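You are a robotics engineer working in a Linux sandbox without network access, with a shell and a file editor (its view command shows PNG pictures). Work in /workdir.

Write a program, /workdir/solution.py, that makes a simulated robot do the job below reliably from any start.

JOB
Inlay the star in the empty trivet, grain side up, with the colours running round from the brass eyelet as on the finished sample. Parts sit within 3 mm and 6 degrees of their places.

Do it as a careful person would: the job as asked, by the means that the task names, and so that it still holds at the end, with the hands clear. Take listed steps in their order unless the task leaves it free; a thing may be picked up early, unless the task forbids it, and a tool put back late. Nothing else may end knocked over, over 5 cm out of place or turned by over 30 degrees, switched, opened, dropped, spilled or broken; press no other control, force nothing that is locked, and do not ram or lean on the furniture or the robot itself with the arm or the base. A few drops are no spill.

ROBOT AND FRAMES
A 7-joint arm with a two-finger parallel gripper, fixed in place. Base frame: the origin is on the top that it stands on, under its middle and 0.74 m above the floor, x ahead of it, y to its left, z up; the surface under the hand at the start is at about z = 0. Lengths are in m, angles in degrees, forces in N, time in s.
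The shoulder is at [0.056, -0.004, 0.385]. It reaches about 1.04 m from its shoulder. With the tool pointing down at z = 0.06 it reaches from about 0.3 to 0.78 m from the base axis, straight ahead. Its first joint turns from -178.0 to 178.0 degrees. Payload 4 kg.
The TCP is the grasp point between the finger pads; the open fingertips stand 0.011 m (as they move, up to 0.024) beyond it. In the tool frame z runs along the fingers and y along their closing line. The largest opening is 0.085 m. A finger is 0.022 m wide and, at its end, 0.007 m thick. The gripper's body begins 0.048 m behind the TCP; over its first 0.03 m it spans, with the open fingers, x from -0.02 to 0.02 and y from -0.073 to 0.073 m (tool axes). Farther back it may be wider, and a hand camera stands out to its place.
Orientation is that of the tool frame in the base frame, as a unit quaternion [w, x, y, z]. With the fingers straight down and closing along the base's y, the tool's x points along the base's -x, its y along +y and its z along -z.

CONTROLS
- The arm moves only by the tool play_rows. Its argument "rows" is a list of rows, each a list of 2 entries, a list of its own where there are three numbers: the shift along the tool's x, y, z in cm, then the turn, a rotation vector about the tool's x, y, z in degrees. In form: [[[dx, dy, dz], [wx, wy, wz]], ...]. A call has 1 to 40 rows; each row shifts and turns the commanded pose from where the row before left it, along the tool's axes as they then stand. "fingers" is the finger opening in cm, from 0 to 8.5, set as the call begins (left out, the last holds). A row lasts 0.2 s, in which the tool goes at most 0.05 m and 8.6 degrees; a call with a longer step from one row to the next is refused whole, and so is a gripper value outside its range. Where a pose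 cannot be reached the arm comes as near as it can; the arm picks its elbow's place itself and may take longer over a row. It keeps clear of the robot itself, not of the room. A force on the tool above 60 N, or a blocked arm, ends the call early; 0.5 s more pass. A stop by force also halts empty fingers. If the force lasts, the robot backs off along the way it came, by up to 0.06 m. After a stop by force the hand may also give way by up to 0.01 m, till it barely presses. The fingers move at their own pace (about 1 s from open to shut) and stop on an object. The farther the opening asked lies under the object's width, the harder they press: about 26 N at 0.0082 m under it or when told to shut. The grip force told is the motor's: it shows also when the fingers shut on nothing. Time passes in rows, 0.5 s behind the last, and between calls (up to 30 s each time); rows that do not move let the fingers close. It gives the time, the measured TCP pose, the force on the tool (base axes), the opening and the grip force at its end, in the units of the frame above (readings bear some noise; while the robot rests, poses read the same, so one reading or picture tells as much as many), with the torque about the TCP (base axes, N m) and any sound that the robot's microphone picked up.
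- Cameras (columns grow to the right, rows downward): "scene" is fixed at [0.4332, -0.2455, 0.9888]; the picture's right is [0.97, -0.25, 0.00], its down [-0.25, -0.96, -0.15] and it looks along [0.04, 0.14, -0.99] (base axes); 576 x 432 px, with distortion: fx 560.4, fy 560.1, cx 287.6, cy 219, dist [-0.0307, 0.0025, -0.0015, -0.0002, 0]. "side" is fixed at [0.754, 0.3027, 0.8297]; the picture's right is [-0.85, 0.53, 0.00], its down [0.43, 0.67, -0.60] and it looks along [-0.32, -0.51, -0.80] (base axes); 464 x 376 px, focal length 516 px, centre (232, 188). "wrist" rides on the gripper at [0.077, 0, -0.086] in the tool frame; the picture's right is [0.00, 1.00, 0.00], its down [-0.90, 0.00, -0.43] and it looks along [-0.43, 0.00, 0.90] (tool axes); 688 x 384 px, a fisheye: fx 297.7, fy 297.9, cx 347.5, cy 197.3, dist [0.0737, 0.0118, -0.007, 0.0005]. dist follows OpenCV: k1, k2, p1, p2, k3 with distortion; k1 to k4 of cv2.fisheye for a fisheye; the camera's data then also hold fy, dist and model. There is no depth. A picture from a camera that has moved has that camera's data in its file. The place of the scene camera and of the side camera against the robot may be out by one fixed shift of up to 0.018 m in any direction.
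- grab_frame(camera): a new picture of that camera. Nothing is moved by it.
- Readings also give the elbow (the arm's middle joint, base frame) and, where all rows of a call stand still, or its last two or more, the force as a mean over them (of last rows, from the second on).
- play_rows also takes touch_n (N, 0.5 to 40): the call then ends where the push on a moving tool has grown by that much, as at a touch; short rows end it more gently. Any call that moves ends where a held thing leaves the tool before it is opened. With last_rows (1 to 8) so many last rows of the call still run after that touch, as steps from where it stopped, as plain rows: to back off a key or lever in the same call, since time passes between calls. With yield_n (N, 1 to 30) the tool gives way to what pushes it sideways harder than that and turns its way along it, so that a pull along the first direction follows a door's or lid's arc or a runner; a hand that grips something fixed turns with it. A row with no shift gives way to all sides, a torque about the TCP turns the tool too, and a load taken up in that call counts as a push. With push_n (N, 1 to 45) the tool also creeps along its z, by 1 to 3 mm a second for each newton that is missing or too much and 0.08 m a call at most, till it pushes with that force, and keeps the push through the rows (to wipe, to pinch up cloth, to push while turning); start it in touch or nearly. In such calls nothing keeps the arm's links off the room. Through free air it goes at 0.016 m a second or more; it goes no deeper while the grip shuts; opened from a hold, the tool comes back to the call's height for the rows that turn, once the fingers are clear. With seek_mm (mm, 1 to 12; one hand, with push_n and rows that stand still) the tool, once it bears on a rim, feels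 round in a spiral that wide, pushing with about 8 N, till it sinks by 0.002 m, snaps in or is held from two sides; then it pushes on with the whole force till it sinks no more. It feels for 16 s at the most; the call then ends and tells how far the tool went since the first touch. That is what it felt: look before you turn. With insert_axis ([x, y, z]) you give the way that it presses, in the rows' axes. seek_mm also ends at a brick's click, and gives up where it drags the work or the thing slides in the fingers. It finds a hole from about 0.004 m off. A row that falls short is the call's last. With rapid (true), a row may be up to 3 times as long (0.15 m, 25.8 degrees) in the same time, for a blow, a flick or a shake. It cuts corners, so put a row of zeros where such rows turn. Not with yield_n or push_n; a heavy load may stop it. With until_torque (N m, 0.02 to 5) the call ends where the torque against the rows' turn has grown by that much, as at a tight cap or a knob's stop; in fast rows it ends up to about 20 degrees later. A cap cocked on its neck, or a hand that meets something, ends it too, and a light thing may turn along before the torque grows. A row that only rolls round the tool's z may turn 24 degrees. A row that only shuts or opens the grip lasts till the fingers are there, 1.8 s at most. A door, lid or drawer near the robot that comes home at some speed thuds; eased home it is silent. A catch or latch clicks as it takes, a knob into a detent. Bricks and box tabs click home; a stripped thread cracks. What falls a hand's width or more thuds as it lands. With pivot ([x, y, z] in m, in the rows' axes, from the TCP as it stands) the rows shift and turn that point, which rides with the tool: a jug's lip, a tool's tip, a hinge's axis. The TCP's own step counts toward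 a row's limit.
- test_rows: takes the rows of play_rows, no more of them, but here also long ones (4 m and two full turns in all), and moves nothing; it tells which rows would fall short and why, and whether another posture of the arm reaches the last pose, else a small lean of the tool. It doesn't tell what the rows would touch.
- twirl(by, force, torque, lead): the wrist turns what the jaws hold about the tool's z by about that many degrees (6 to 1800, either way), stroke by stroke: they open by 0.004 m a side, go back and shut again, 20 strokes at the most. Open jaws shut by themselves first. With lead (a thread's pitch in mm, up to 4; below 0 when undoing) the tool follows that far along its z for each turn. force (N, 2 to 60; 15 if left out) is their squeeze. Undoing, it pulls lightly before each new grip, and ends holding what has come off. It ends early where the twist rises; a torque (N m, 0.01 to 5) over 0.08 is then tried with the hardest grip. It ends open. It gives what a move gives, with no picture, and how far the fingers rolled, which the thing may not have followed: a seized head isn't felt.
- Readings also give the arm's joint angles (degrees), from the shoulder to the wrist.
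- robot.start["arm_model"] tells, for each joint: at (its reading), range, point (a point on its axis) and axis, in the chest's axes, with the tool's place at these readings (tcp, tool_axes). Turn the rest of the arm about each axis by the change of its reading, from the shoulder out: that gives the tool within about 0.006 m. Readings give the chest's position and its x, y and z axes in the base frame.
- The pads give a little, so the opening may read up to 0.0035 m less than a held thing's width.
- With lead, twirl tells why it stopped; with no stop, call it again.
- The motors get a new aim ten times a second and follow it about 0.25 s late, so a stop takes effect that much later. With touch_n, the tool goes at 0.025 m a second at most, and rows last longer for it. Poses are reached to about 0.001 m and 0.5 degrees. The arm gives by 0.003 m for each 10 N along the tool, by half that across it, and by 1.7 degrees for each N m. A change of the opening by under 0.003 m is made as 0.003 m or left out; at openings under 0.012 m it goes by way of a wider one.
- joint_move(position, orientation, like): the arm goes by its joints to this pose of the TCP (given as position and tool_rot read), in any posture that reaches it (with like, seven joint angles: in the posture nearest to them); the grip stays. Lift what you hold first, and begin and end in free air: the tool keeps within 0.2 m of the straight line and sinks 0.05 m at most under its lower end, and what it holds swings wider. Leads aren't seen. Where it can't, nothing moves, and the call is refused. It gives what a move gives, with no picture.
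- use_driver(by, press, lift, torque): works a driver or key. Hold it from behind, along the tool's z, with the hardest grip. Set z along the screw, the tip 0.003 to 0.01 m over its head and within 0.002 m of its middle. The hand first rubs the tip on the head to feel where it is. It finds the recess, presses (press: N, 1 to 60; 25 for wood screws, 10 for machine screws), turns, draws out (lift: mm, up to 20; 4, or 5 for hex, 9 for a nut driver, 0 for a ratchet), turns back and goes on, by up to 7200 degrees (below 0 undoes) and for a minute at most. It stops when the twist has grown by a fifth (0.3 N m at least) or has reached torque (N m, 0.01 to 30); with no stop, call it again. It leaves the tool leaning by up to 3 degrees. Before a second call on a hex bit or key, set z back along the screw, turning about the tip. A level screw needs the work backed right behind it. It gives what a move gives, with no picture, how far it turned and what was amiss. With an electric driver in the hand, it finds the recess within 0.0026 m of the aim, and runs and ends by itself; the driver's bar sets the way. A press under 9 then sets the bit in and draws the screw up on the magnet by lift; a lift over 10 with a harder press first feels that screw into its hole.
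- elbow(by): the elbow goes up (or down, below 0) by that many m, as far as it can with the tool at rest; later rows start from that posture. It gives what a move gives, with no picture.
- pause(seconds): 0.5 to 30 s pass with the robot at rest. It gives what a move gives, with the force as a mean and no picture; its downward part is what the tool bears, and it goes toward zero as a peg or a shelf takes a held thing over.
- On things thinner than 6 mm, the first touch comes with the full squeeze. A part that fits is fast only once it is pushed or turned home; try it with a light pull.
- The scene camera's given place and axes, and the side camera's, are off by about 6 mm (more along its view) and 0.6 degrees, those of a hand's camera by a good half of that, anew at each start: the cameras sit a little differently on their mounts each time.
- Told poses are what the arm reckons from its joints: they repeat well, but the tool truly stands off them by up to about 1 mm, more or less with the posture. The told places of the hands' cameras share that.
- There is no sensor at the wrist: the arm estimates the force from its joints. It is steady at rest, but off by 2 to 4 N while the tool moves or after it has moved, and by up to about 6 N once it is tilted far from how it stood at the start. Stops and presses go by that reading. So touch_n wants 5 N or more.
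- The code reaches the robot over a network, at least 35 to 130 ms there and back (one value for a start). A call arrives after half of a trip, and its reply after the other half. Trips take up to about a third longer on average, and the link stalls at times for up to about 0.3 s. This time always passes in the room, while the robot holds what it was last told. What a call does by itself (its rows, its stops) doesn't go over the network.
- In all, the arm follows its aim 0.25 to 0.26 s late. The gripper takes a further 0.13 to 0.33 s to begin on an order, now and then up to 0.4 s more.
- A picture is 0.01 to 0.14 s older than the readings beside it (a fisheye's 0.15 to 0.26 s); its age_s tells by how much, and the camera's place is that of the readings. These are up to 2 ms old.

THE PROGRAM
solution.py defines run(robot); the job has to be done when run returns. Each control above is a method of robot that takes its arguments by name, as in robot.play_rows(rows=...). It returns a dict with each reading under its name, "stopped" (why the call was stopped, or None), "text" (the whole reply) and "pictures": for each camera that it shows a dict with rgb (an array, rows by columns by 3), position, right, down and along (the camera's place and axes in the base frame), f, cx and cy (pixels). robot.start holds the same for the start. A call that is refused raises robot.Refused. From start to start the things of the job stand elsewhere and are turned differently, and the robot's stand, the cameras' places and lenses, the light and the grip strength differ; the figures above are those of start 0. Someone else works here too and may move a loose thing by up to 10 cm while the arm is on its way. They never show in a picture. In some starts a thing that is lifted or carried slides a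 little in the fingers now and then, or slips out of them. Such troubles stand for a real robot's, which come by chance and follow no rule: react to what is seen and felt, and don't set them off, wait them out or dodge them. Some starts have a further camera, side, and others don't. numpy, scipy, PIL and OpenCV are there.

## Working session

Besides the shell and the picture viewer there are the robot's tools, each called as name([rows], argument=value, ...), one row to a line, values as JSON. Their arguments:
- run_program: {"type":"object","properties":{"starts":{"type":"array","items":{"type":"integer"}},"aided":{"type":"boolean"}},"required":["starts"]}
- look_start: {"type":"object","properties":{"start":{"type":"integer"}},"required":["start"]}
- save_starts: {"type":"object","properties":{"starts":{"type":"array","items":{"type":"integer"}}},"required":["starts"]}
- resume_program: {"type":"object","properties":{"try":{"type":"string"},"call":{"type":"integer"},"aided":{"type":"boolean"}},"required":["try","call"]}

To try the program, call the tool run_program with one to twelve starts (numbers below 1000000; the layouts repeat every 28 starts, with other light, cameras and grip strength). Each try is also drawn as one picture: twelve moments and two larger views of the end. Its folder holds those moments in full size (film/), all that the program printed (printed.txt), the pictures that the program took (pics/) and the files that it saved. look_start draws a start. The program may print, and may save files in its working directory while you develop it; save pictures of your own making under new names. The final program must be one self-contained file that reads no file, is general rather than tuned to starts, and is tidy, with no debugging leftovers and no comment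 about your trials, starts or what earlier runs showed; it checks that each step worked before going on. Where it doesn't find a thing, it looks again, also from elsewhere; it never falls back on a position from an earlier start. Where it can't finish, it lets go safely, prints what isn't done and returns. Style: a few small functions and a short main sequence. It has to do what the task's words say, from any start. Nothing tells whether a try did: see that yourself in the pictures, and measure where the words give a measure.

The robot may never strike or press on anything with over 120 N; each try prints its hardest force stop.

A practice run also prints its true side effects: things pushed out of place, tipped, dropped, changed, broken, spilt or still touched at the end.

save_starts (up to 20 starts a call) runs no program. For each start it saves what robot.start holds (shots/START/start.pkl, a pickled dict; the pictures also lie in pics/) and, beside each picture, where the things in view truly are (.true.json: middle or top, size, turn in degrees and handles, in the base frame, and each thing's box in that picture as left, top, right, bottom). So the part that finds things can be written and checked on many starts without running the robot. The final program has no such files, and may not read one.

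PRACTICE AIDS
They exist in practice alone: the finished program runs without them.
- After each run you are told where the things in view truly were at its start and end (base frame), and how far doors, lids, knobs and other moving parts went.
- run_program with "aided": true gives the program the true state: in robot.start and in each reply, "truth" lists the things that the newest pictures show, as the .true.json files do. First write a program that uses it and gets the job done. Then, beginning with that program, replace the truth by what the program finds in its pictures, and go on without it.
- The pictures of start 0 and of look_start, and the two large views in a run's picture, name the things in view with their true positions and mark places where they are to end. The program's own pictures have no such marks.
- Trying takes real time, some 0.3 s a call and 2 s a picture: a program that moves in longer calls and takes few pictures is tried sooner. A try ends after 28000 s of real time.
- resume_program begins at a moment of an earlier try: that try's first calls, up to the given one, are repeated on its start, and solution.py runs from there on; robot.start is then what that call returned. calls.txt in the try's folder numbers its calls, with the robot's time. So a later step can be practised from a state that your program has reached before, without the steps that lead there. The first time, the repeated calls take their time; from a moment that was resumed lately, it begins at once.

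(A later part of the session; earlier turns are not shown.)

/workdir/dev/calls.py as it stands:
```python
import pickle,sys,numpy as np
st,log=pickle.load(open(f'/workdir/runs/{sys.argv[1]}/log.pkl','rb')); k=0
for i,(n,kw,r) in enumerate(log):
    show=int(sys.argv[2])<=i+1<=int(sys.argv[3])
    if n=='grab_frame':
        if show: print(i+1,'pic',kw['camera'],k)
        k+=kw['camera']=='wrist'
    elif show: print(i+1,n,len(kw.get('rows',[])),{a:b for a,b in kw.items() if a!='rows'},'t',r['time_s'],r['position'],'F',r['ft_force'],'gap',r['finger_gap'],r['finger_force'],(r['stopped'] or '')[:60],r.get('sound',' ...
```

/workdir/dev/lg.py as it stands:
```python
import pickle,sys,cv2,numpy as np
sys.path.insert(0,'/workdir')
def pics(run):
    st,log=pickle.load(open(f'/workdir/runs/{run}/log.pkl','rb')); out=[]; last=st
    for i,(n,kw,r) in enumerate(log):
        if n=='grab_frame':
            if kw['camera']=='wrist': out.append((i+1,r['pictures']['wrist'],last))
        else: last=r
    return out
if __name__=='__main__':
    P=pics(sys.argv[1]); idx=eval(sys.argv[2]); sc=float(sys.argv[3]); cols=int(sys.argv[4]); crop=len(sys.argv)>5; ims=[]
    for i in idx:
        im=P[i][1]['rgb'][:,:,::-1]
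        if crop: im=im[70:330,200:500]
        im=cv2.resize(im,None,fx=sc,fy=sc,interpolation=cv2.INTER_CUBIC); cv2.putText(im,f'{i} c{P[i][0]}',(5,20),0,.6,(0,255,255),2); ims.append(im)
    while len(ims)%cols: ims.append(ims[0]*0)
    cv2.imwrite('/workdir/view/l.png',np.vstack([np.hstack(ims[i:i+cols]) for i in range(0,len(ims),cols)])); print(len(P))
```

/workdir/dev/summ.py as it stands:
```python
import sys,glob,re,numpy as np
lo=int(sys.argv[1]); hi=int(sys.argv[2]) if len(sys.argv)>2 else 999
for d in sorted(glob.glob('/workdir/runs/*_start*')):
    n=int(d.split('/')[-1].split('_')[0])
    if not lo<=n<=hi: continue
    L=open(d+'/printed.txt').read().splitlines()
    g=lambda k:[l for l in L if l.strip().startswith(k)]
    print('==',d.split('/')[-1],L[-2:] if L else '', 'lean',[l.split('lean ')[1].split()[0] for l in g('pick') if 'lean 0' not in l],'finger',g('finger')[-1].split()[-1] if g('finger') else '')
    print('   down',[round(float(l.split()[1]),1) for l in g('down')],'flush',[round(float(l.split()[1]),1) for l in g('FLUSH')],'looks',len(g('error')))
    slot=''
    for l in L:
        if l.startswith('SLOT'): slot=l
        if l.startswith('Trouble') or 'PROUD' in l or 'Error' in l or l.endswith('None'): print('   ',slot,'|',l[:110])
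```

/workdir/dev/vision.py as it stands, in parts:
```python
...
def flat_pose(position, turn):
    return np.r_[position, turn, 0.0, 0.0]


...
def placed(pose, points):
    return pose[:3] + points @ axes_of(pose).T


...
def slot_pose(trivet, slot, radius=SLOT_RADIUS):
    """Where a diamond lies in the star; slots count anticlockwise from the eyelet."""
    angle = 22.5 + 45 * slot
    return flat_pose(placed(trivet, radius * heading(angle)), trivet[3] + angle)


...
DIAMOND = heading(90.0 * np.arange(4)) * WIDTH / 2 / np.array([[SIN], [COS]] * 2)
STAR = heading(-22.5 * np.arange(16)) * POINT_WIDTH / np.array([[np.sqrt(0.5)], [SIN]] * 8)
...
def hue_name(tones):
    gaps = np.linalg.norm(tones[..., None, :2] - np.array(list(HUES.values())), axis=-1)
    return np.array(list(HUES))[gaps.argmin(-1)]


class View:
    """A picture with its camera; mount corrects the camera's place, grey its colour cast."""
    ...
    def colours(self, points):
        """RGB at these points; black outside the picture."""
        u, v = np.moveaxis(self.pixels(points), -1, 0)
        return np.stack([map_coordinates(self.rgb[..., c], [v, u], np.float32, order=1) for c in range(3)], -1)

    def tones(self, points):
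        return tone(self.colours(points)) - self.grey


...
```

View /workdir/runs/012_start2/film.png

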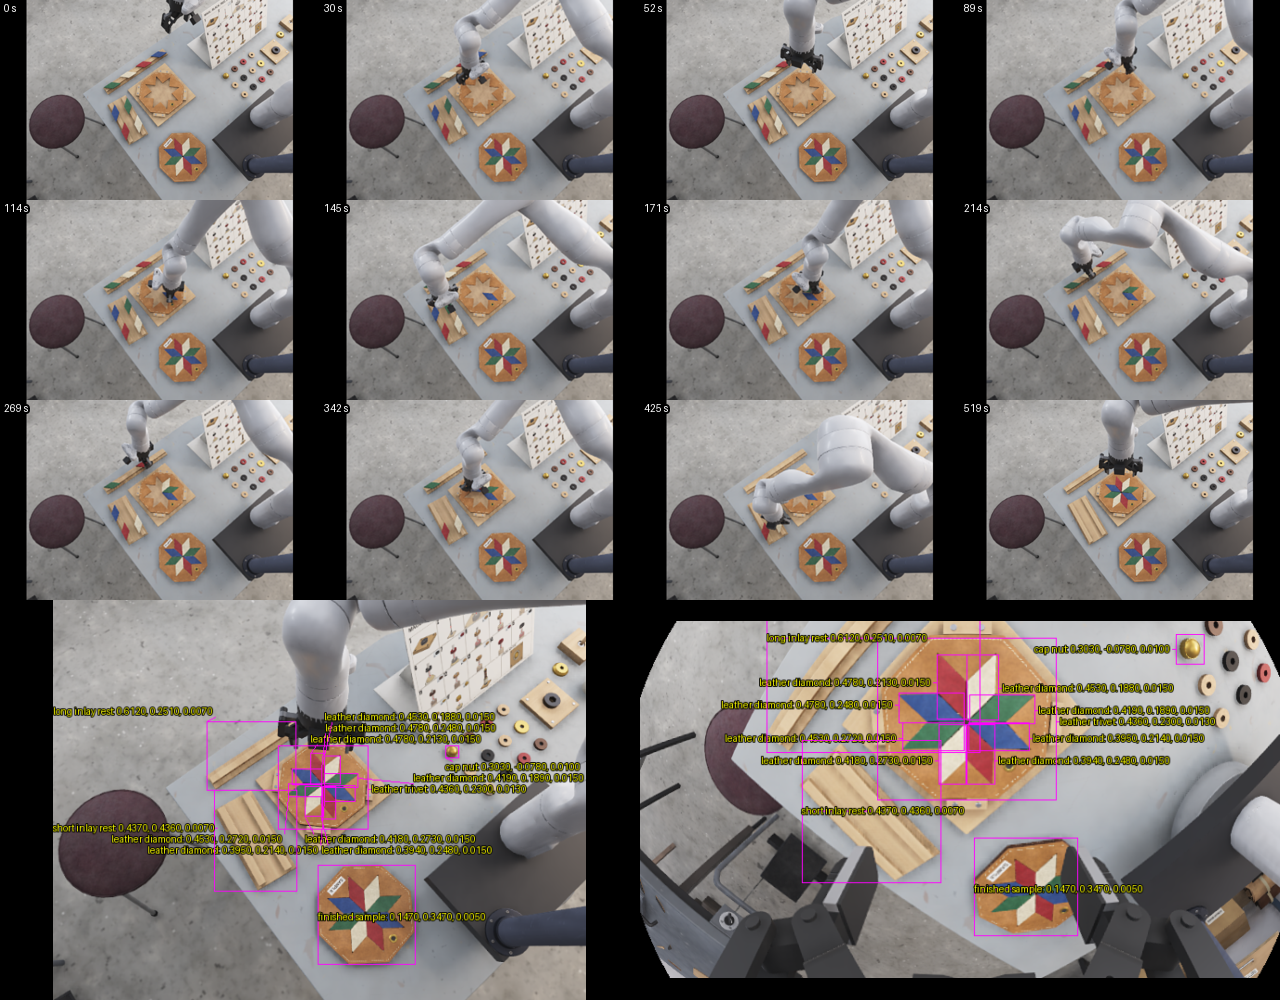

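```bash
cd /workdir/dev && python3 calls.py 012_start9 30 100 | cut -c1-220; sed -n 1,400p ../runs/012_start9/printed.txt | grep -n -A40 "SLOT 0 try 0" | cut -c1-160 | head -120
```

```text
30 pic side 10
31 play_rows 22 {'fingers': 8.5} t 72.5 [0.5254, -0.0929, 0.1218] F [0.0, 0.1, -0.3] gap 0.0853 0.2  
32 pic wrist 10
33 play_rows 18 {'fingers': 8.5} t 76.8 [0.542, -0.0735, 0.2733] F [-0.4, -0.9, -1.1] gap 0.0853 0.1  
34 pic wrist 11
35 play_rows 30 {'fingers': 8.5} t 83.5 [0.5418, -0.0735, 0.2728] F [0.9, -1.1, -0.3] gap 0.0853 0.1  
36 pic wrist 12
37 pic scene 13
38 pic side 13
39 play_rows 29 {'fingers': 4.6} t 107.6 [0.5409, -0.1614, 0.0964] F [0.1, 0.7, -2.3] gap 0.0464 0.0  
40 play_rows 8 {} t 109.8 [0.5794, -0.2662, 0.0961] F [-0.7, -0.5, -1.7] gap 0.0464 0.0  
41 pic wrist 13
42 play_rows 7 {'fingers': 0} t 112.3 [0.5823, -0.2675, 0.0522] F [0.6, 0.0, -0.7] gap 0.0 29.8  
43 play_rows 19 {'touch_n': 6} t 115.2 [0.5831, -0.2679, 0.0428] F [0.3, 0.2, 0.3] gap 0.0 30.6 stopped in row 12: the force on the tool changed by as much  
44 pause 0 {'seconds': 0.5} t 116.2 [0.582, -0.2675, 0.0428] F [0.5, -0.3, 0.2] gap 0.0 29.7  
45 play_rows 6 {} t 118.0 [0.5823, -0.2677, 0.0427] F [-0.7, 0.2, 3.7] gap 0.0 31.0  
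46 play_rows 1 {} t 118.8 [0.5823, -0.2676, 0.0477] F [0.1, -0.4, -0.9] gap 0.0 30.3  
47 play_rows 5 {'fingers': 4.6} t 121.0 [0.5827, -0.2665, 0.0474] F [0.1, -0.6, -1.5] gap 0.0456 0.0  
48 pic wrist 14
49 play_rows 9 {} t 123.5 [0.5818, -0.2662, 0.0382] F [1.4, 0.2, -0.3] gap 0.0456 0.1  
50 play_rows 2 {'fingers': 2.5} t 125.8 [0.5818, -0.2662, 0.0385] F [1.3, 0.1, -0.4] gap 0.0319 25.4  
51 play_rows 2 {} t 126.8 [0.5816, -0.2665, 0.0632] F [0.8, -0.2, -2.4] gap 0.0319 24.9  
52 play_rows 4 {} t 128.2 [0.5414, -0.1624, 0.0638] F [0.0, -2.1, -1.6] gap 0.0319 25.3  
53 play_rows 9 {} t 129.9 [0.501, -0.0568, 0.0634] F [-0.4, 0.4, -1.2] gap 0.0248 0.1 stopped in row 7: the held thing left the tool; the commande 
54 pause 0 {'seconds': 0.5} t 130.9 [0.5012, -0.057, 0.0634] F [0.1, 0.0, -2.0] gap 0.0248 0.0  
55 play_rows 2 {'fingers': 4.6} t 132.5 [0.5012, -0.057, 0.0634] F [0.0, -0.1, -1.9] gap 0.0456 0.0  
56 play_rows 4 {} t 133.9 [0.5011, -0.0572, 0.1233] F [-0.2, 0.0, -1.6] gap 0.0456 0.0  
57 play_rows 8 {'fingers': 8.5} t 136.7 [0.5169, -0.0736, 0.1231] F [-0.3, 0.6, -2.6] gap 0.0853 0.0  
58 pic wrist 15
59 play_rows 25 {'fingers': 8.5} t 142.4 [0.5416, -0.0735, 0.2727] F [-0.6, 0.0, -1.0] gap 0.0853 0.0  
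60 pic wrist 16
61 play_rows 30 {'fingers': 8.5} t 149.1 [0.5418, -0.0736, 0.2731] F [0.4, 1.0, -1.1] gap 0.0853 0.0  
62 pic wrist 17
63 pic scene 18
64 pic side 18
65 play_rows 21 {'fingers': 4.6} t 171.1 [0.5092, -0.0788, 0.0955] F [0.0, 0.1, -1.4] gap 0.0464 0.0  
66 play_rows 5 {} t 172.7 [0.5177, -0.0997, 0.0959] F [-0.9, 0.1, -0.9] gap 0.0464 0.0  
67 pic wrist 18
68 play_rows 7 {'fingers': 0} t 175.2 [0.5189, -0.0985, 0.0566] F [1.0, 0.5, -1.0] gap 0.0 33.2  
69 play_rows 19 {'touch_n': 6} t 178.5 [0.5196, -0.0984, 0.0453] F [1.5, 0.4, -0.7] gap 0.0 33.0 stopped in row 13: the force on the tool changed by as much  
70 pause 0 {'seconds': 0.5} t 179.6 [0.5196, -0.0984, 0.0454] F [1.7, 0.3, -0.9] gap 0.0 33.1  
71 play_rows 6 {} t 181.3 [0.5194, -0.0983, 0.0452] F [2.0, 0.3, 2.6] gap 0.0 32.8  
72 play_rows 1 {} t 182.1 [0.5183, -0.0983, 0.0503] F [0.0, 0.5, -1.8] gap 0.0 32.4  
73 play_rows 5 {'fingers': 4.6} t 184.7 [0.518, -0.0995, 0.0501] F [0.5, 0.4, -2.1] gap 0.0464 0.0  
74 pic wrist 19
75 play_rows 9 {} t 187.2 [0.5189, -0.0984, 0.0404] F [0.3, 1.2, -1.2] gap 0.0464 0.0  
76 play_rows 2 {'fingers': 2.5} t 188.8 [0.5195, -0.0984, 0.0416] F [-0.4, 0.8, 1.4] gap 0.0256 0.1  
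77 play_rows 2 {'fingers': 4.6} t 190.2 [0.5192, -0.0982, 0.0402] F [1.6, 1.4, -1.2] gap 0.0464 0.0  
78 play_rows 6 {} t 192.1 [0.5191, -0.0986, 0.1236] F [-0.1, -0.2, -0.5] gap 0.0464 0.1  
79 play_rows 9 {'fingers': 8.5} t 195.2 [0.5202, -0.0616, 0.1234] F [-0.2, 0.2, -0.7] gap 0.0853 0.0  
80 pic wrist 20
81 play_rows 23 {'fingers': 8.5} t 200.6 [0.5418, -0.0728, 0.2728] F [-0.8, -0.5, -0.9] gap 0.0853 0.1  
82 pic wrist 21
83 play_rows 30 {'fingers': 8.5} t 207.2 [0.5418, -0.0733, 0.273] F [1.0, 0.4, -2.2] gap 0.0853 0.0  
84 pic wrist 22
85 pic scene 23
86 pic side 23
87 play_rows 21 {'fingers': 4.6} t 228.6 [0.5111, -0.0751, 0.0956] F [0.2, -0.2, -1.2] gap 0.0464 0.1  
88 play_rows 5 {} t 230.2 [0.5222, -0.093, 0.0965] F [0.3, -0.6, -1.8] gap 0.0464 0.0  
89 pic wrist 23
90 play_rows 8 {'fingers': 0} t 232.9 [0.5214, -0.0927, 0.0508] F [0.0, 0.2, -0.9] gap 0.0 32.4  
91 play_rows 18 {'touch_n': 6} t 236.0 [0.5218, -0.0927, 0.042] F [0.7, -0.5, -1.9] gap 0.0 32.3 stopped in row 13: the force on the tool changed by as much  
92 pause 0 {'seconds': 0.5} t 237.0 [0.5218, -0.0927, 0.042] F [0.6, -0.2, -1.7] gap 0.0 31.9  
93 play_rows 6 {} t 238.8 [0.5221, -0.0928, 0.0419] F [0.0, -0.3, 2.2] gap 0.0 33.1  
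94 play_rows 1 {} t 239.6 [0.5213, -0.0928, 0.0467] F [0.3, -0.4, -1.0] gap 0.0 33.3  
95 play_rows 5 {'fingers': 4.6} t 242.0 [0.5214, -0.0928, 0.0465] F [0.3, -0.2, -1.0] gap 0.0464 0.0  
96 pic wrist 24
97 play_rows 2 {'fingers': 4.6} t 243.1 [0.5214, -0.0928, 0.0465] F [0.3, -0.2, -0.9] gap 0.0464 0.1  
98 play_rows 6 {} t 244.9 [0.5209, -0.0927, 0.1229] F [-0.8, -0.4, -2.6] gap 0.0464 0.1  
99 play_rows 8 {'fingers': 8.5} t 247.9 [0.5177, -0.0807, 0.1227] F [1.7, 0.2, -1.8] gap 0.0853 0.0  
100 pic wrist 25
39:SLOT 0 try 0 t 83.5
40-pick blue [0.5799, -0.266, 0.018] yaw 214.5 lean 0 skew 22.5
41-   fit blue [582.25, -266.83, 19.1, 16.01, 0.08, -0.13] [9.0, 9.0, 9.0, 9.0]
42-   fit blue [581.45, -266.54, 19.1, 16.11, 0.02, -0.33] [9.0, 9.0, 9.0, 9.0]
43-  top 0.0191 held up 0.4 gap 0.0319 25.4 j [-15.3, 20.0, 52.1]
44-Trouble: stopped in row 7: the held thing left the tool; the commanded pose is now the measured one
45-   star [541.73, -73.64, 18.21, 134.93] [25.0, 26.0, 28.0, 28.0]
46-   blue [0.5177, -0.0996, 0.018] 174.0 1.68
47-   red [0.6557, -0.2056, 0.018] 18.0 1.65
48-   green [0.7077, 0.0104, 0.018] 114.0 1.51
49-   green [0.8017, -0.0896, 0.018] 12.0 1.18
50-   cream [0.7257, -0.1496, 0.018] 12.0 0.6211
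51-   red [0.6797, 0.1264, 0.018] 114.0 1.52
52-   cream [0.6357, 0.0804, 0.018] 114.0 0.8559
53-   blue [0.7617, 0.0424, 0.018] 102.0 0.3601
54-   blue [0.7437, 0.0704, 0.018] 114.0 0.374
55-   red [0.1357, -0.2736, 0.018] 24.0 0.5303
56-SLOT 0 try 1 t 149.1
57-pick blue [0.5177, -0.0996, 0.018] yaw 151.5 lean 0 skew -22.5
58-   fit blue [518.97, -98.94, 23.02, 173.39, 9.19, -5.42] [9.0, 9.0, 9.0, 9.0]
59-   fit blue [519.17, -98.32, 21.6, 173.1, 7.98, -5.9] [9.0, 9.0, 9.0, 9.0]
60-  top 0.0216 held up 0.1 gap 0.0256 0.1 j [2.8, -5.5, -12.1]
61-Trouble: the fingers missed the diamond
62-   star [541.89, -73.37, 18.35, 134.94] [26.0, 28.0, 28.0, 28.0]
63-   blue [0.5219, -0.0934, 0.018] 174.0 1.59
64-   red [0.6559, -0.2054, 0.018] 18.0 1.68
65-   red [0.6799, 0.1246, 0.018] 114.0 1.51
66-   green [0.7079, 0.0106, 0.018] 114.0 1.51
67-   green [0.8039, -0.0894, 0.018] 18.0 1.19
68-   cream [0.6359, 0.0786, 0.018] 114.0 0.8489
69-   cream [0.7319, -0.1474, 0.018] 18.0 0.6111
70-   blue [0.7619, 0.0446, 0.018] 96.0 0.8956
71-   red [0.1359, -0.2794, 0.018] 84.0 0.2926
72-SLOT 0 try 2 t 207.2
73-pick blue [0.5219, -0.0934, 0.018] yaw 196.5 lean 0 skew 22.5
74-   fit blue [521.53, -92.63, 18.31, 172.77, 1.58, -0.35] [9.0, 9.0, 9.0, 8.0]
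75-   fit blue [521.0, -92.73, 18.3, 172.91, 0.23, 0.2] [0.0, 8.0, 9.0, 0.0]
76-Trouble: the blue diamond is no longer there
77-   star [542.15, -73.49, 18.07, 134.98] [23.0, 25.0, 28.0, 28.0]
78-   blue [0.5222, -0.0915, 0.018] 174.0 1.59
79-   red [0.6562, -0.2055, 0.018] 18.0 1.66
```

```bash
cd /workdir/dev && python3 lg.py 012_start9 "[13,14,15,18,19,20,23,24,25]" 1.4 3 c
```

```text
110
```

View /workdir/view/l.png

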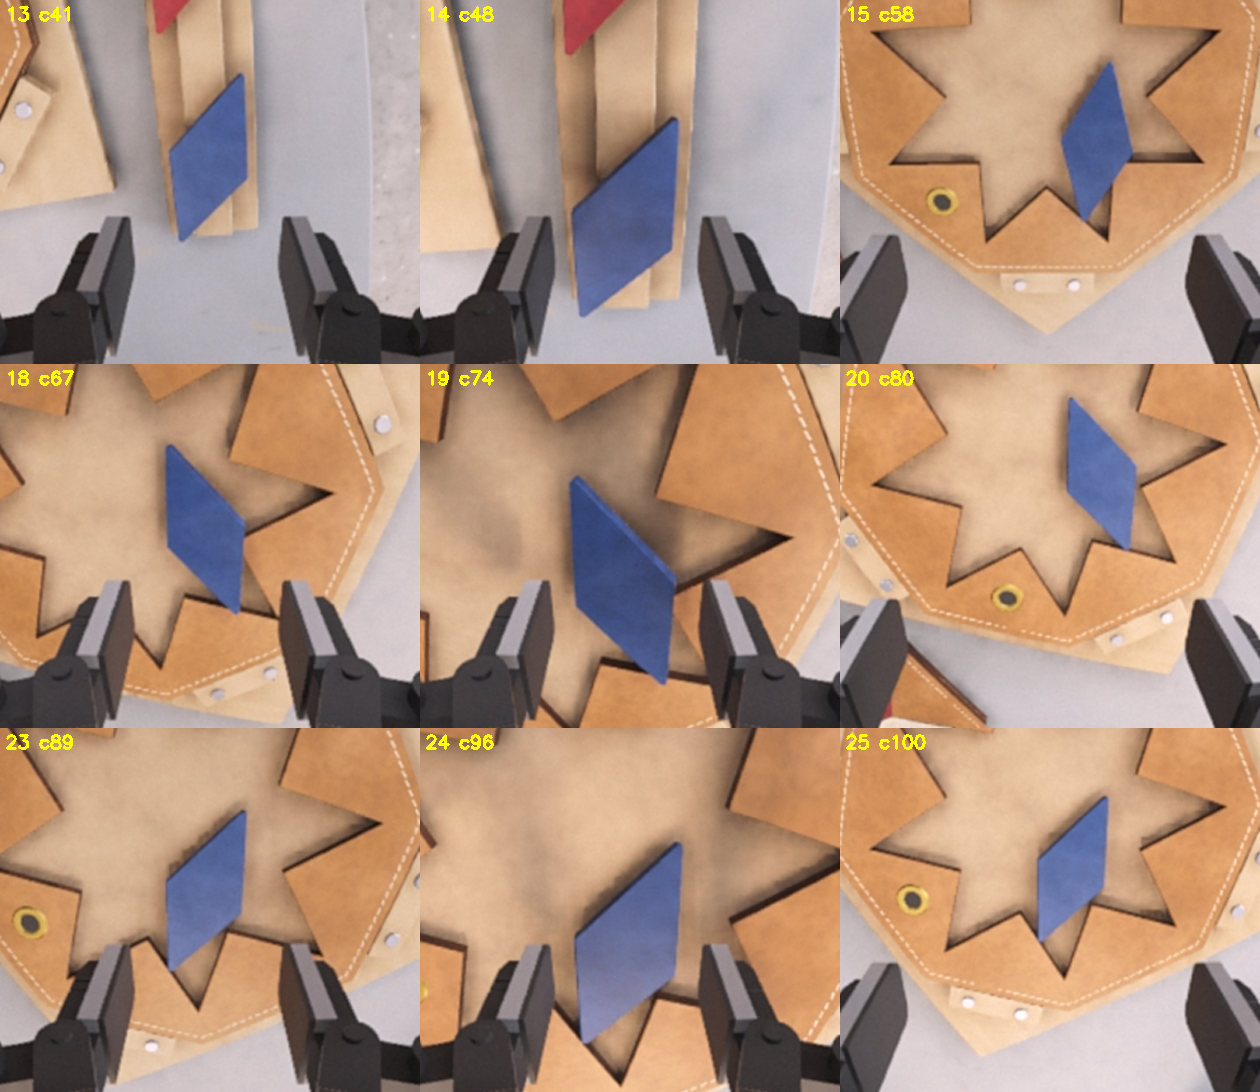

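```bash
cd /workdir/dev && cat > mc1.py <<'E'
import numpy as np, cv2
def note(*a): pass
exec(open('vision.py').read())
C=0.0005; H=0.125; M=round(H/C)
def mask(polys,half=H):
    m=round(half/C); im=np.zeros((2*m+1,)*2,np.uint8)
    for p in polys: cv2.fillPoly(im,[np.int32(np.round((p[:,:2]/C+m)*16))],1,shift=4)
    return im
rect=lambda x0,x1,y0,y1: np.array([[x0,y0,0],[x1,y0,0],[x1,y1,0],[x0,y1,0]])
for n in range(8):
    free=mask([STAR])&~mask([placed(slot_pose(np.zeros(6),k),DIAMOND*1.02) for k in range(n)])&1
    tot=dirct=comp=0; 
    for th in range(0,180,5):
        P=flat_pose([0,0,0],th)
        ok=cv2.erode(free,mask([placed(P,DIAMOND*0.97)],0.05),borderValue=0)
        g=np.zeros_like(ok)
        for skew in(-22.5,22.5):
            Q=flat_pose([0,0,0],th+skew)
            for off in (-.006,0,.006):
                g|=cv2.erode(free,mask([placed(Q,rect(off-.012,off+.012,-.0265,.0265))],0.05),borderValue=0)&ok
        k,lab=cv2.connectedComponents(ok)
        tot+=ok.sum(); dirct+=g.sum()
        comp+=sum((lab==i).sum() for i in range(1,k) if g[lab==i].any())
    print(n,'flat area cm2',round(tot/36*C*C*1e4,2),'direct',round(dirct/max(tot,1),2),'after drag',round(comp/max(tot,1),2))
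E
python3 mc1.py; for r in 008_start0 010_start1 012_start1; do python3 calls.py $r 1 400 | grep -B4 "held thing left" | cut -c1-170; done
```

```text
0 flat area cm2 19.74 direct 0.96 after drag 1.0
1 flat area cm2 4.83 direct 0.66 after drag 1.0
2 flat area cm2 3.55 direct 0.59 after drag 1.0
3 flat area cm2 2.36 direct 0.47 after drag 1.0
4 flat area cm2 1.14 direct 0.18 after drag 0.89
5 flat area cm2 0.27 direct 0.06 after drag 0.85
6 flat area cm2 0.0 direct 0.0 after drag 0.0
7 flat area cm2 0.0 direct 0.0 after drag 0.0
130 play_rows 9 {} t 257.5 [0.6055, -0.29, 0.0391] F [0.4, 1.7, 0.2] gap 0.0464 0.1  
131 play_rows 2 {'fingers': 2.5} t 259.6 [0.6055, -0.2901, 0.0392] F [0.4, 1.8, 0.2] gap 0.032 19.4  
132 play_rows 2 {} t 261.3 [0.6052, -0.2902, 0.0622] F [1.8, 1.0, -0.4] gap 0.032 19.9  
133 play_rows 3 {} t 262.4 [0.5276, -0.2558, 0.0628] F [0.9, -0.5, -0.8] gap 0.032 19.1  
134 play_rows 38 {} t 264.7 [0.5078, -0.2471, 0.0623] F [1.0, 1.3, -0.3] gap 0.0236 0.1 stopped in row 9: the held thing left the tool; the commande 
82 play_rows 5 {'fingers': 4.6} t 175.2 [0.5489, -0.3257, 0.0483] F [0.0, -1.2, -0.8] gap 0.0464 0.0  
83 pic wrist 18
84 play_rows 9 {} t 177.7 [0.5479, -0.3268, 0.04] F [-0.2, -1.2, -0.4] gap 0.0464 0.0  
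85 play_rows 2 {'fingers': 3.0} t 179.2 [0.5483, -0.327, 0.0417] F [-0.5, -0.8, 2.4] gap 0.0304 1.7  
86 play_rows 5 {} t 180.1 [0.547, -0.3275, 0.0427] F [0.2, -1.3, -0.3] gap 0.0296 0.1 stopped in row 3: the held thing left the tool; the commande 
--
154 pic wrist 28
155 play_rows 9 {} t 282.9 [0.5479, -0.3296, 0.0378] F [0.0, -0.8, 0.2] gap 0.046 0.1  
156 play_rows 2 {'fingers': 2.9} t 284.8 [0.5479, -0.3296, 0.038] F [-0.1, -0.8, 0.2] gap 0.0328 9.1  
157 play_rows 2 {} t 285.7 [0.5477, -0.3297, 0.0629] F [0.8, -0.9, -0.7] gap 0.0328 9.9  
158 play_rows 14 {} t 288.6 [0.499, -0.0565, 0.0628] F [0.5, -1.3, -1.9] gap 0.0285 0.0 stopped in row 13: the held thing left the tool; the command 
166 play_rows 10 {} t 324.2 [0.5508, -0.3265, 0.0381] F [0.6, -0.9, -0.8] gap 0.0464 0.1  
167 play_rows 2 {'fingers': 2.5} t 326.2 [0.5508, -0.3265, 0.0382] F [0.7, -0.9, -0.7] gap 0.0324 19.0  
168 play_rows 2 {} t 327.2 [0.5508, -0.3261, 0.0634] F [-1.1, -1.1, -1.7] gap 0.0324 19.4  
169 play_rows 4 {} t 328.5 [0.5663, -0.2088, 0.0631] F [0.4, -0.7, -1.2] gap 0.0324 18.6  
170 play_rows 21 {} t 331.8 [0.579, -0.1178, 0.0627] F [-0.3, -1.1, -0.1] gap 0.0238 0.1 stopped in row 14: the held thing left the tool; the command 
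```

```bash
cd /workdir/dev && python3 summ.py 12 | cut -c1-200 | grep -v "try [5-9]\|try 1[0-9]"; grep -h "LAID" ../runs/012_start23/printed.txt | awk '{print $2,$3,$4,$5}' | grep cream | head -30;  grep -B1 "LAID cream" ../runs/012_start23/printed.txt | grep fit | head -12
```

```text
== 012_start1 ['Not done: no diamond is inlaid in these places, counted from the eyelet: [3, 4, 5, 6, 7]', 'time 993.5'] lean [] finger 0.0229
   down [0.1, 0.3, 0.0, 1.0] flush [0.3, -0.1, 0.0, -0.0] looks 8
    SLOT 4 try 0 t 301.7 | Trouble: stopped in row 14: the held thing left the tool; the commanded pose is now the measured one
    SLOT 3 try 1 t 350.0 | Trouble: the red diamond is not where it was seen
    SLOT 3 try 2 t 403.4 | Trouble: the red diamond is not where it was seen
    SLOT 3 try 3 t 440.4 | Trouble: the red diamond is not where it was seen
    SLOT 3 try 4 t 494.6 | Trouble: the red diamond is not where it was seen
== 012_start17 ['The star is inlaid.', 'time 518.8'] lean ['14'] finger 0.0228
   down [0.1, 0.3, 0.3, 0.5, 0.1, 0.1, 0.6, 0.5] flush [0.3, 0.1, -0.1, 0.0, 0.0, 0.3, -0.1, -0.3] looks 17
== 012_start2 ['The star is inlaid.', 'time 518.9'] lean [] finger 0.0229
   down [-0.0, 0.3, 0.5, 0.7, 0.5, 0.7, 0.4, 1.3] flush [0.1, 0.4, -0.0, 0.1, 0.3, 0.3, 0.6, 0.4] looks 22
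== 012_start23 ['The star is inlaid.', 'time 654.5'] lean [] finger 0.0227
   down [-0.2, 0.1, 1.4, 0.3, 0.2, 0.7, 2.2, 1.5] flush [0.4, 0.4, 0.1, -0.1, 0.4, 0.6, 0.0, 0.7, 0.5, 0.5] looks 21
    SLOT 2 try 1 t 263.9 | Trouble: the fingers met something beside the diamond
    SLOT 2 try 2 t 438.4 | Trouble: the fingers met something beside the diamond
== 012_start6 ['The star is inlaid.', 'time 543.0'] lean [] finger 0.0224
   down [0.2, 0.8, 0.3, 0.3, 0.3, 0.4, 1.1, -0.0] flush [0.5, 0.3, 0.2, 0.2, 0.6, 0.4, 0.4, 0.5] looks 18
== 012_start9 ['Not done: no diamond is inlaid in these places, counted from the eyelet: [0, 1, 2, 3, 4, 5, 6, 7]', 'time 1154.3'] lean [] finger 0.0229
   down [] flush [] looks 0
    SLOT 0 try 0 t 83.5 | Trouble: stopped in row 7: the held thing left the tool; the commanded pose is now the measured one
    SLOT 0 try 1 t 149.1 | Trouble: the fingers missed the diamond
    SLOT 0 try 2 t 207.2 | Trouble: the blue diamond is no longer there
    SLOT 0 try 3 t 259.9 | Trouble: the fingers met something beside the diamond
    SLOT 0 try 4 t 315.5 | Trouble: the blue diamond is no longer there
cream [-1.5, 0.27, -0.1]
cream [0.1772, 0.195, 0.3573]
cream [0.3257, 0.1746, 0.6231]
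cream [0.7288, -0.4219, -0.6507]
cream [0.6273, -0.2958, -0.7157]
cream [0.8111, -0.2011, -0.5902]
cream [0.5307, -0.1094, -0.6482]
cream [0.8008, -0.0361, -0.1704]
cream [1.56, 0.38, -0.46]
cream [0.4641, 0.0127, -0.5528]
cream [1.56, 0.21, -0.46]
cream [0.3646, -0.1839, -0.2628]
cream [0.5905, 0.1313, 0.5852]
cream [0.7152, -0.1376, -0.8419]
cream [1.63, 0.17, -0.52]
cream [0.2312, -0.2766, -0.8]
cream [1.46, 0.0, -0.47]
cream [0.3274, 0.0372, -0.6914]
   fit cream [453.69, -185.45, 18.12, 247.21, 0.0, 0.0] [9.0, 9.0, 9.0, 9.0]
   fit cream [453.06, -187.06, 18.36, 247.65, 0.0, 0.0] [9.0, 9.0, 9.0, 0.0]
   fit cream [452.72, -187.52, 18.34, 247.9, 0.0, 0.0] [9.0, 8.0, 9.0, 0.0]
   fit cream [452.48, -187.88, 18.15, 246.6, 0.0, 0.0] [0.0, 9.0, 9.0, 9.0]
   fit cream [452.84, -188.1, 18.4, 246.5, 0.0, 0.0] [3.0, 9.0, 9.0, 9.0]
   fit cream [452.73, -188.18, 17.66, 246.64, 0.0, 0.0] [0.0, 9.0, 9.0, 9.0]
   fit cream [452.96, -188.03, 18.06, 246.48, 0.0, 0.0] [1.0, 9.0, 9.0, 9.0]
   fit cream [452.97, -188.41, 18.05, 247.0, 0.0, 0.0] [3.0, 9.0, 9.0, 5.0]
   fit cream [453.09, -189.04, 17.83, 246.7, 0.0, 0.0] [9.0, 9.0, 0.0, 9.0]
   fit cream [453.38, -187.76, 17.76, 246.52, 0.0, 0.0] [0.0, 9.0, 9.0, 9.0]
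   fit cream [452.64, -188.86, 17.85, 246.61, 0.0, 0.0] [9.0, 9.0, 0.0, 9.0]
   fit cream [487.99, -105.25, 17.85, 426.8, 0.0, 0.0] [9.0, 9.0, 9.0, 9.0]
```

```bash
cd /workdir/dev && grep -n "SLOT\|Trouble" ../runs/012_start23/printed.txt | head -30; python3 calls.py 012_start23 90 200 | grep pic | tr '\n' ';'
```

```text
35:SLOT 0 try 0 t 71.5
68:SLOT 1 try 0 t 150.7
96:SLOT 2 try 0 t 203.9
136:SLOT 2 try 1 t 263.9
140:Trouble: the fingers met something beside the diamond
156:SLOT 3 try 0 t 321.5
189:SLOT 4 try 0 t 371.6
234:SLOT 2 try 2 t 438.4
238:Trouble: the fingers met something beside the diamond
263:SLOT 5 try 0 t 498.9
304:SLOT 6 try 0 t 550.5
349:SLOT 7 try 0 t 601.5
91 pic wrist 24;99 pic wrist 25;102 pic wrist 26;109 pic wrist 27;115 pic wrist 28;117 pic wrist 29;119 pic wrist 30;123 pic wrist 31;131 pic wrist 32;133 pic wrist 33;135 pic wrist 34;136 pic scene 35;137 pic side 35;140 pic wrist 35;147 pic wrist 36;152 pic wrist 37;160 pic wrist 38;163 pic wrist 39;170 pic wrist 40;176 pic wrist 41;178 pic wrist 42;182 pic wrist 43;190 pic wrist 44;193 pic wrist 45;200 pic wrist 46;
```

```bash
cd /workdir/dev && sed -n 108,156p ../runs/012_start23/printed.txt | cut -c1-130; python3 lg.py 012_start23 "[31,32,33,36,37,38]" 1.4 3 c
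```

```text
  error [0.8274, 0.1824, 0.1267] -0.0438 -1.89
   fit cream [453.53, -185.56, 25.95, 269.84, 0.0, 1.69] [9.0, 7.0, 9.0, 8.0]
  inhand [-0.3249, 0.8228, -0.0006] [-0.91, 0.0, 1.69]
   star [470.26, -145.54, 17.37, 134.82] [15.0, 19.0, 10.0, 9.0]
  error [-0.0861, -0.2283, 0.4228] -0.0223 -1.69
  down 1.38 [-0.6, 0.5, 2.8]
   star [470.0, -145.75, 18.12, 134.81] [28.0, 28.0, 28.0, 28.0]
   fit blue [429.37, -128.12, 18.12, 158.68, 0.0, 0.0] [7.0, 6.0, 7.0, 8.0]
  LAID blue [-0.14, -0.6, 1.37]
   fit green [427.86, -163.05, 18.12, 202.48, 0.0, 0.0] [9.0, 9.0, 9.0, 9.0]
  LAID green [1.13, 0.01, 0.17]
   fit cream [453.69, -185.45, 18.12, 247.21, 0.0, 0.0] [9.0, 9.0, 9.0, 9.0]
  LAID cream [-1.5, 0.27, -0.1]
   err [1.31, -0.05, 0.04] j [-45.6, 68.1, 57.9]
  FLUSH 0.0951
   star [470.18, -145.69, 17.97, 134.77] [28.0, 28.0, 28.0, 28.0]
   fit blue [429.47, -127.9, 17.97, 158.9, 0.0, 0.0] [7.0, 4.0, 9.0, 9.0]
  LAID blue [0.0, -0.68, 1.63]
   fit green [428.24, -162.97, 17.97, 202.25, 0.0, 0.0] [9.0, 9.0, 9.0, 9.0]
  LAID green [0.9332, 0.0999, -0.0184]
   red [0.5182, -0.3557, 0.018] 24.0 1.36
   blue [0.4562, -0.4277, 0.018] 24.0 1.05
   green [0.6482, -0.0677, 0.018] 126.0 1.48
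   cream [0.4522, -0.1897, 0.018] 66.0 1.45
   red [0.6142, 0.0543, 0.018] 114.0 1.67
   cream [0.5742, 0.0043, 0.018] 114.0 0.8831
   red [0.0642, -0.3517, 0.018] 24.0 0.2036
   blue [0.4062, -0.5957, 0.018] 90.0 0.1664
SLOT 2 try 1 t 263.9
pick cream [0.4522, -0.1897, 0.018] yaw 223.5 lean 0 skew -22.5
   fit cream [453.03, -187.01, 19.9, 67.58, 0.47, 1.29] [9.0, 9.0, 9.0, 9.0]
   fit cream [453.14, -187.01, 18.13, 67.7, 3.47, 2.85] [9.0, 9.0, 8.0, 9.0]
Trouble: the fingers met something beside the diamond
   star [470.09, -145.84, 18.36, 134.8] [25.0, 27.0, 28.0, 25.0]
   fit blue [430.26, -128.32, 18.36, 157.64, 0.0, 0.0] [0.0, 9.0, 9.0, 9.0]
  LAID blue [-0.9163, -0.784, 0.3456]
   fit green [428.13, -162.99, 18.36, 202.27, 0.0, 0.0] [9.0, 9.0, 9.0, 9.0]
  LAID green [0.908, -0.0556, -0.0274]
   fit cream [453.06, -187.06, 18.36, 247.65, 0.0, 0.0] [9.0, 9.0, 9.0, 0.0]
  LAID cream [0.1772, 0.195, 0.3573]
  FLUSH -0.1021
   star [469.84, -146.18, 18.34, 134.78] [26.0, 27.0, 28.0, 26.0]
   fit blue [430.14, -128.66, 18.34, 157.69, 0.0, 0.0] [0.0, 9.0, 9.0, 9.0]
  LAID blue [-1.03, -0.83, 0.41]
   fit green [427.8, -163.34, 18.34, 202.3, 0.0, 0.0] [9.0, 9.0, 9.0, 9.0]
  LAID green [0.9878, -0.0549, 0.0157]
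   fit cream [452.72, -187.52, 18.34, 247.9, 0.0, 0.0] [9.0, 8.0, 9.0, 0.0]
  LAID cream [0.3257, 0.1746, 0.6231]
SLOT 3 try 0 t 321.5
77
```

View /workdir/view/l.png

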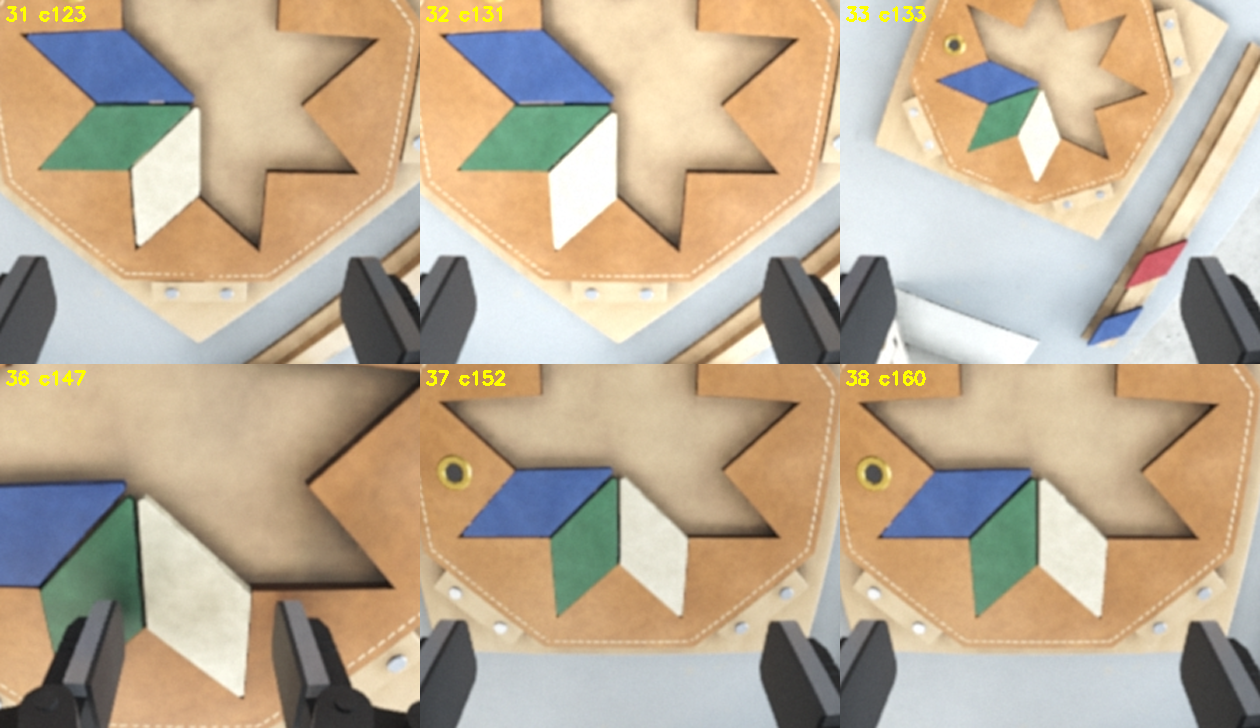

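```bash
cd /workdir/dev && cat > an7.py <<'E'
import numpy as np, cv2, pickle, re
from lg import pics
def note(*a): pass
exec(open('vision.py').read())
def info(run):
    L=[l for l in open(f'/workdir/runs/{run}/printed.txt') if l.startswith('mount')][-1]
    a=[eval(x) for x in re.findall(r'\[[^\]]*\]',L)]
    return np.r_[np.array(a[0])/1000,a[1]],np.array(a[3])
if __name__=='__main__':
    np.set_printoptions(precision=2,suppress=True,linewidth=150)
    for run,i,pose in (('012_start23',31,[.4537,-.1855,.018,247]),('012_start23',32,[.4537,-.1865,.018,247]),('012_start23',36,[.4531,-.187,.018,247]),('012_start9',24,[.521,-.0927,.018,172.9])):
        m,g=info(run); v=View(pics(run)[i][1],m,g); pose=np.r_[pose,0,0]
        P=placed(pose,np.array([[x,0,0] for x in (-.03,-.015,0,.015,.03)]))
        print(run,i,g,v.colours(P).round().tolist(),'\n',v.tones(P).round(2).tolist(),hue_name(v.tones(P)))
        print('  floor/rim',v.tones(placed(pose,np.array([[-.07,0,0],[.03,.03,0]]))).round(2).tolist(), 'own median',View(v.picture).grey)
E
python3 an7.py
```

```text
012_start23 31 [-0.02 -0.01  5.2 ] [[246.0, 244.0, 226.0], [248.0, 246.0, 228.0], [248.0, 246.0, 228.0], [246.0, 244.0, 226.0], [254.0, 253.0, 238.0]] 
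 [[0.03, 0.08, 0.33], [0.03, 0.08, 0.34], [0.03, 0.08, 0.34], [0.03, 0.09, 0.33], [0.02, 0.07, 0.36]] ['cream' 'cream' 'cream' 'cream' 'cream']
  floor/rim [[0.13, 0.19, 0.13], [0.28, 0.37, -0.09]] own median [-0.02  0.    5.32]
012_start23 32 [-0.02 -0.01  5.2 ] [[254.0, 255.0, 253.0], [255.0, 255.0, 255.0], [255.0, 255.0, 255.0], [254.0, 255.0, 252.0], [255.0, 255.0, 255.0]] 
 [[0.02, 0.02, 0.37], [0.02, 0.01, 0.37], [0.02, 0.01, 0.37], [0.02, 0.02, 0.37], [0.02, 0.01, 0.37]] ['grey' 'grey' 'grey' 'grey' 'grey']
  floor/rim [[0.12, 0.2, 0.25], [0.28, 0.36, 0.02]] own median [-0.02  0.    5.42]
012_start23 36 [-0.02 -0.01  5.2 ] [[225.0, 221.0, 201.0], [221.0, 217.0, 194.0], [215.0, 210.0, 185.0], [231.0, 227.0, 205.0], [252.0, 250.0, 234.0]] 
 [[0.03, 0.1, 0.24], [0.04, 0.12, 0.21], [0.04, 0.13, 0.18], [0.04, 0.11, 0.26], [0.03, 0.07, 0.35]] ['cream' 'cream' 'cream' 'cream' 'cream']
  floor/rim [[0.14, 0.21, 0.06], [0.04, 0.0, -0.29]] own median [0.1  0.17 5.19]
012_start9 24 [ 0.06 -0.01  5.22] [[85.0, 98.0, 148.0], [98.0, 108.0, 155.0], [113.0, 117.0, 157.0], [125.0, 126.0, 160.0], [144.0, 144.0, 184.0]] 
 [[-0.19, -0.37, -0.55], [-0.15, -0.33, -0.47], [-0.09, -0.27, -0.39], [-0.06, -0.22, -0.32], [-0.06, -0.22, -0.19]] ['blue' 'blue' 'blue' 'grey' 'grey']
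  floor/rim [[0.18, 0.24, -0.37], [0.2, 0.3, 0.02]] own median [0.2  0.19 5.07]
```

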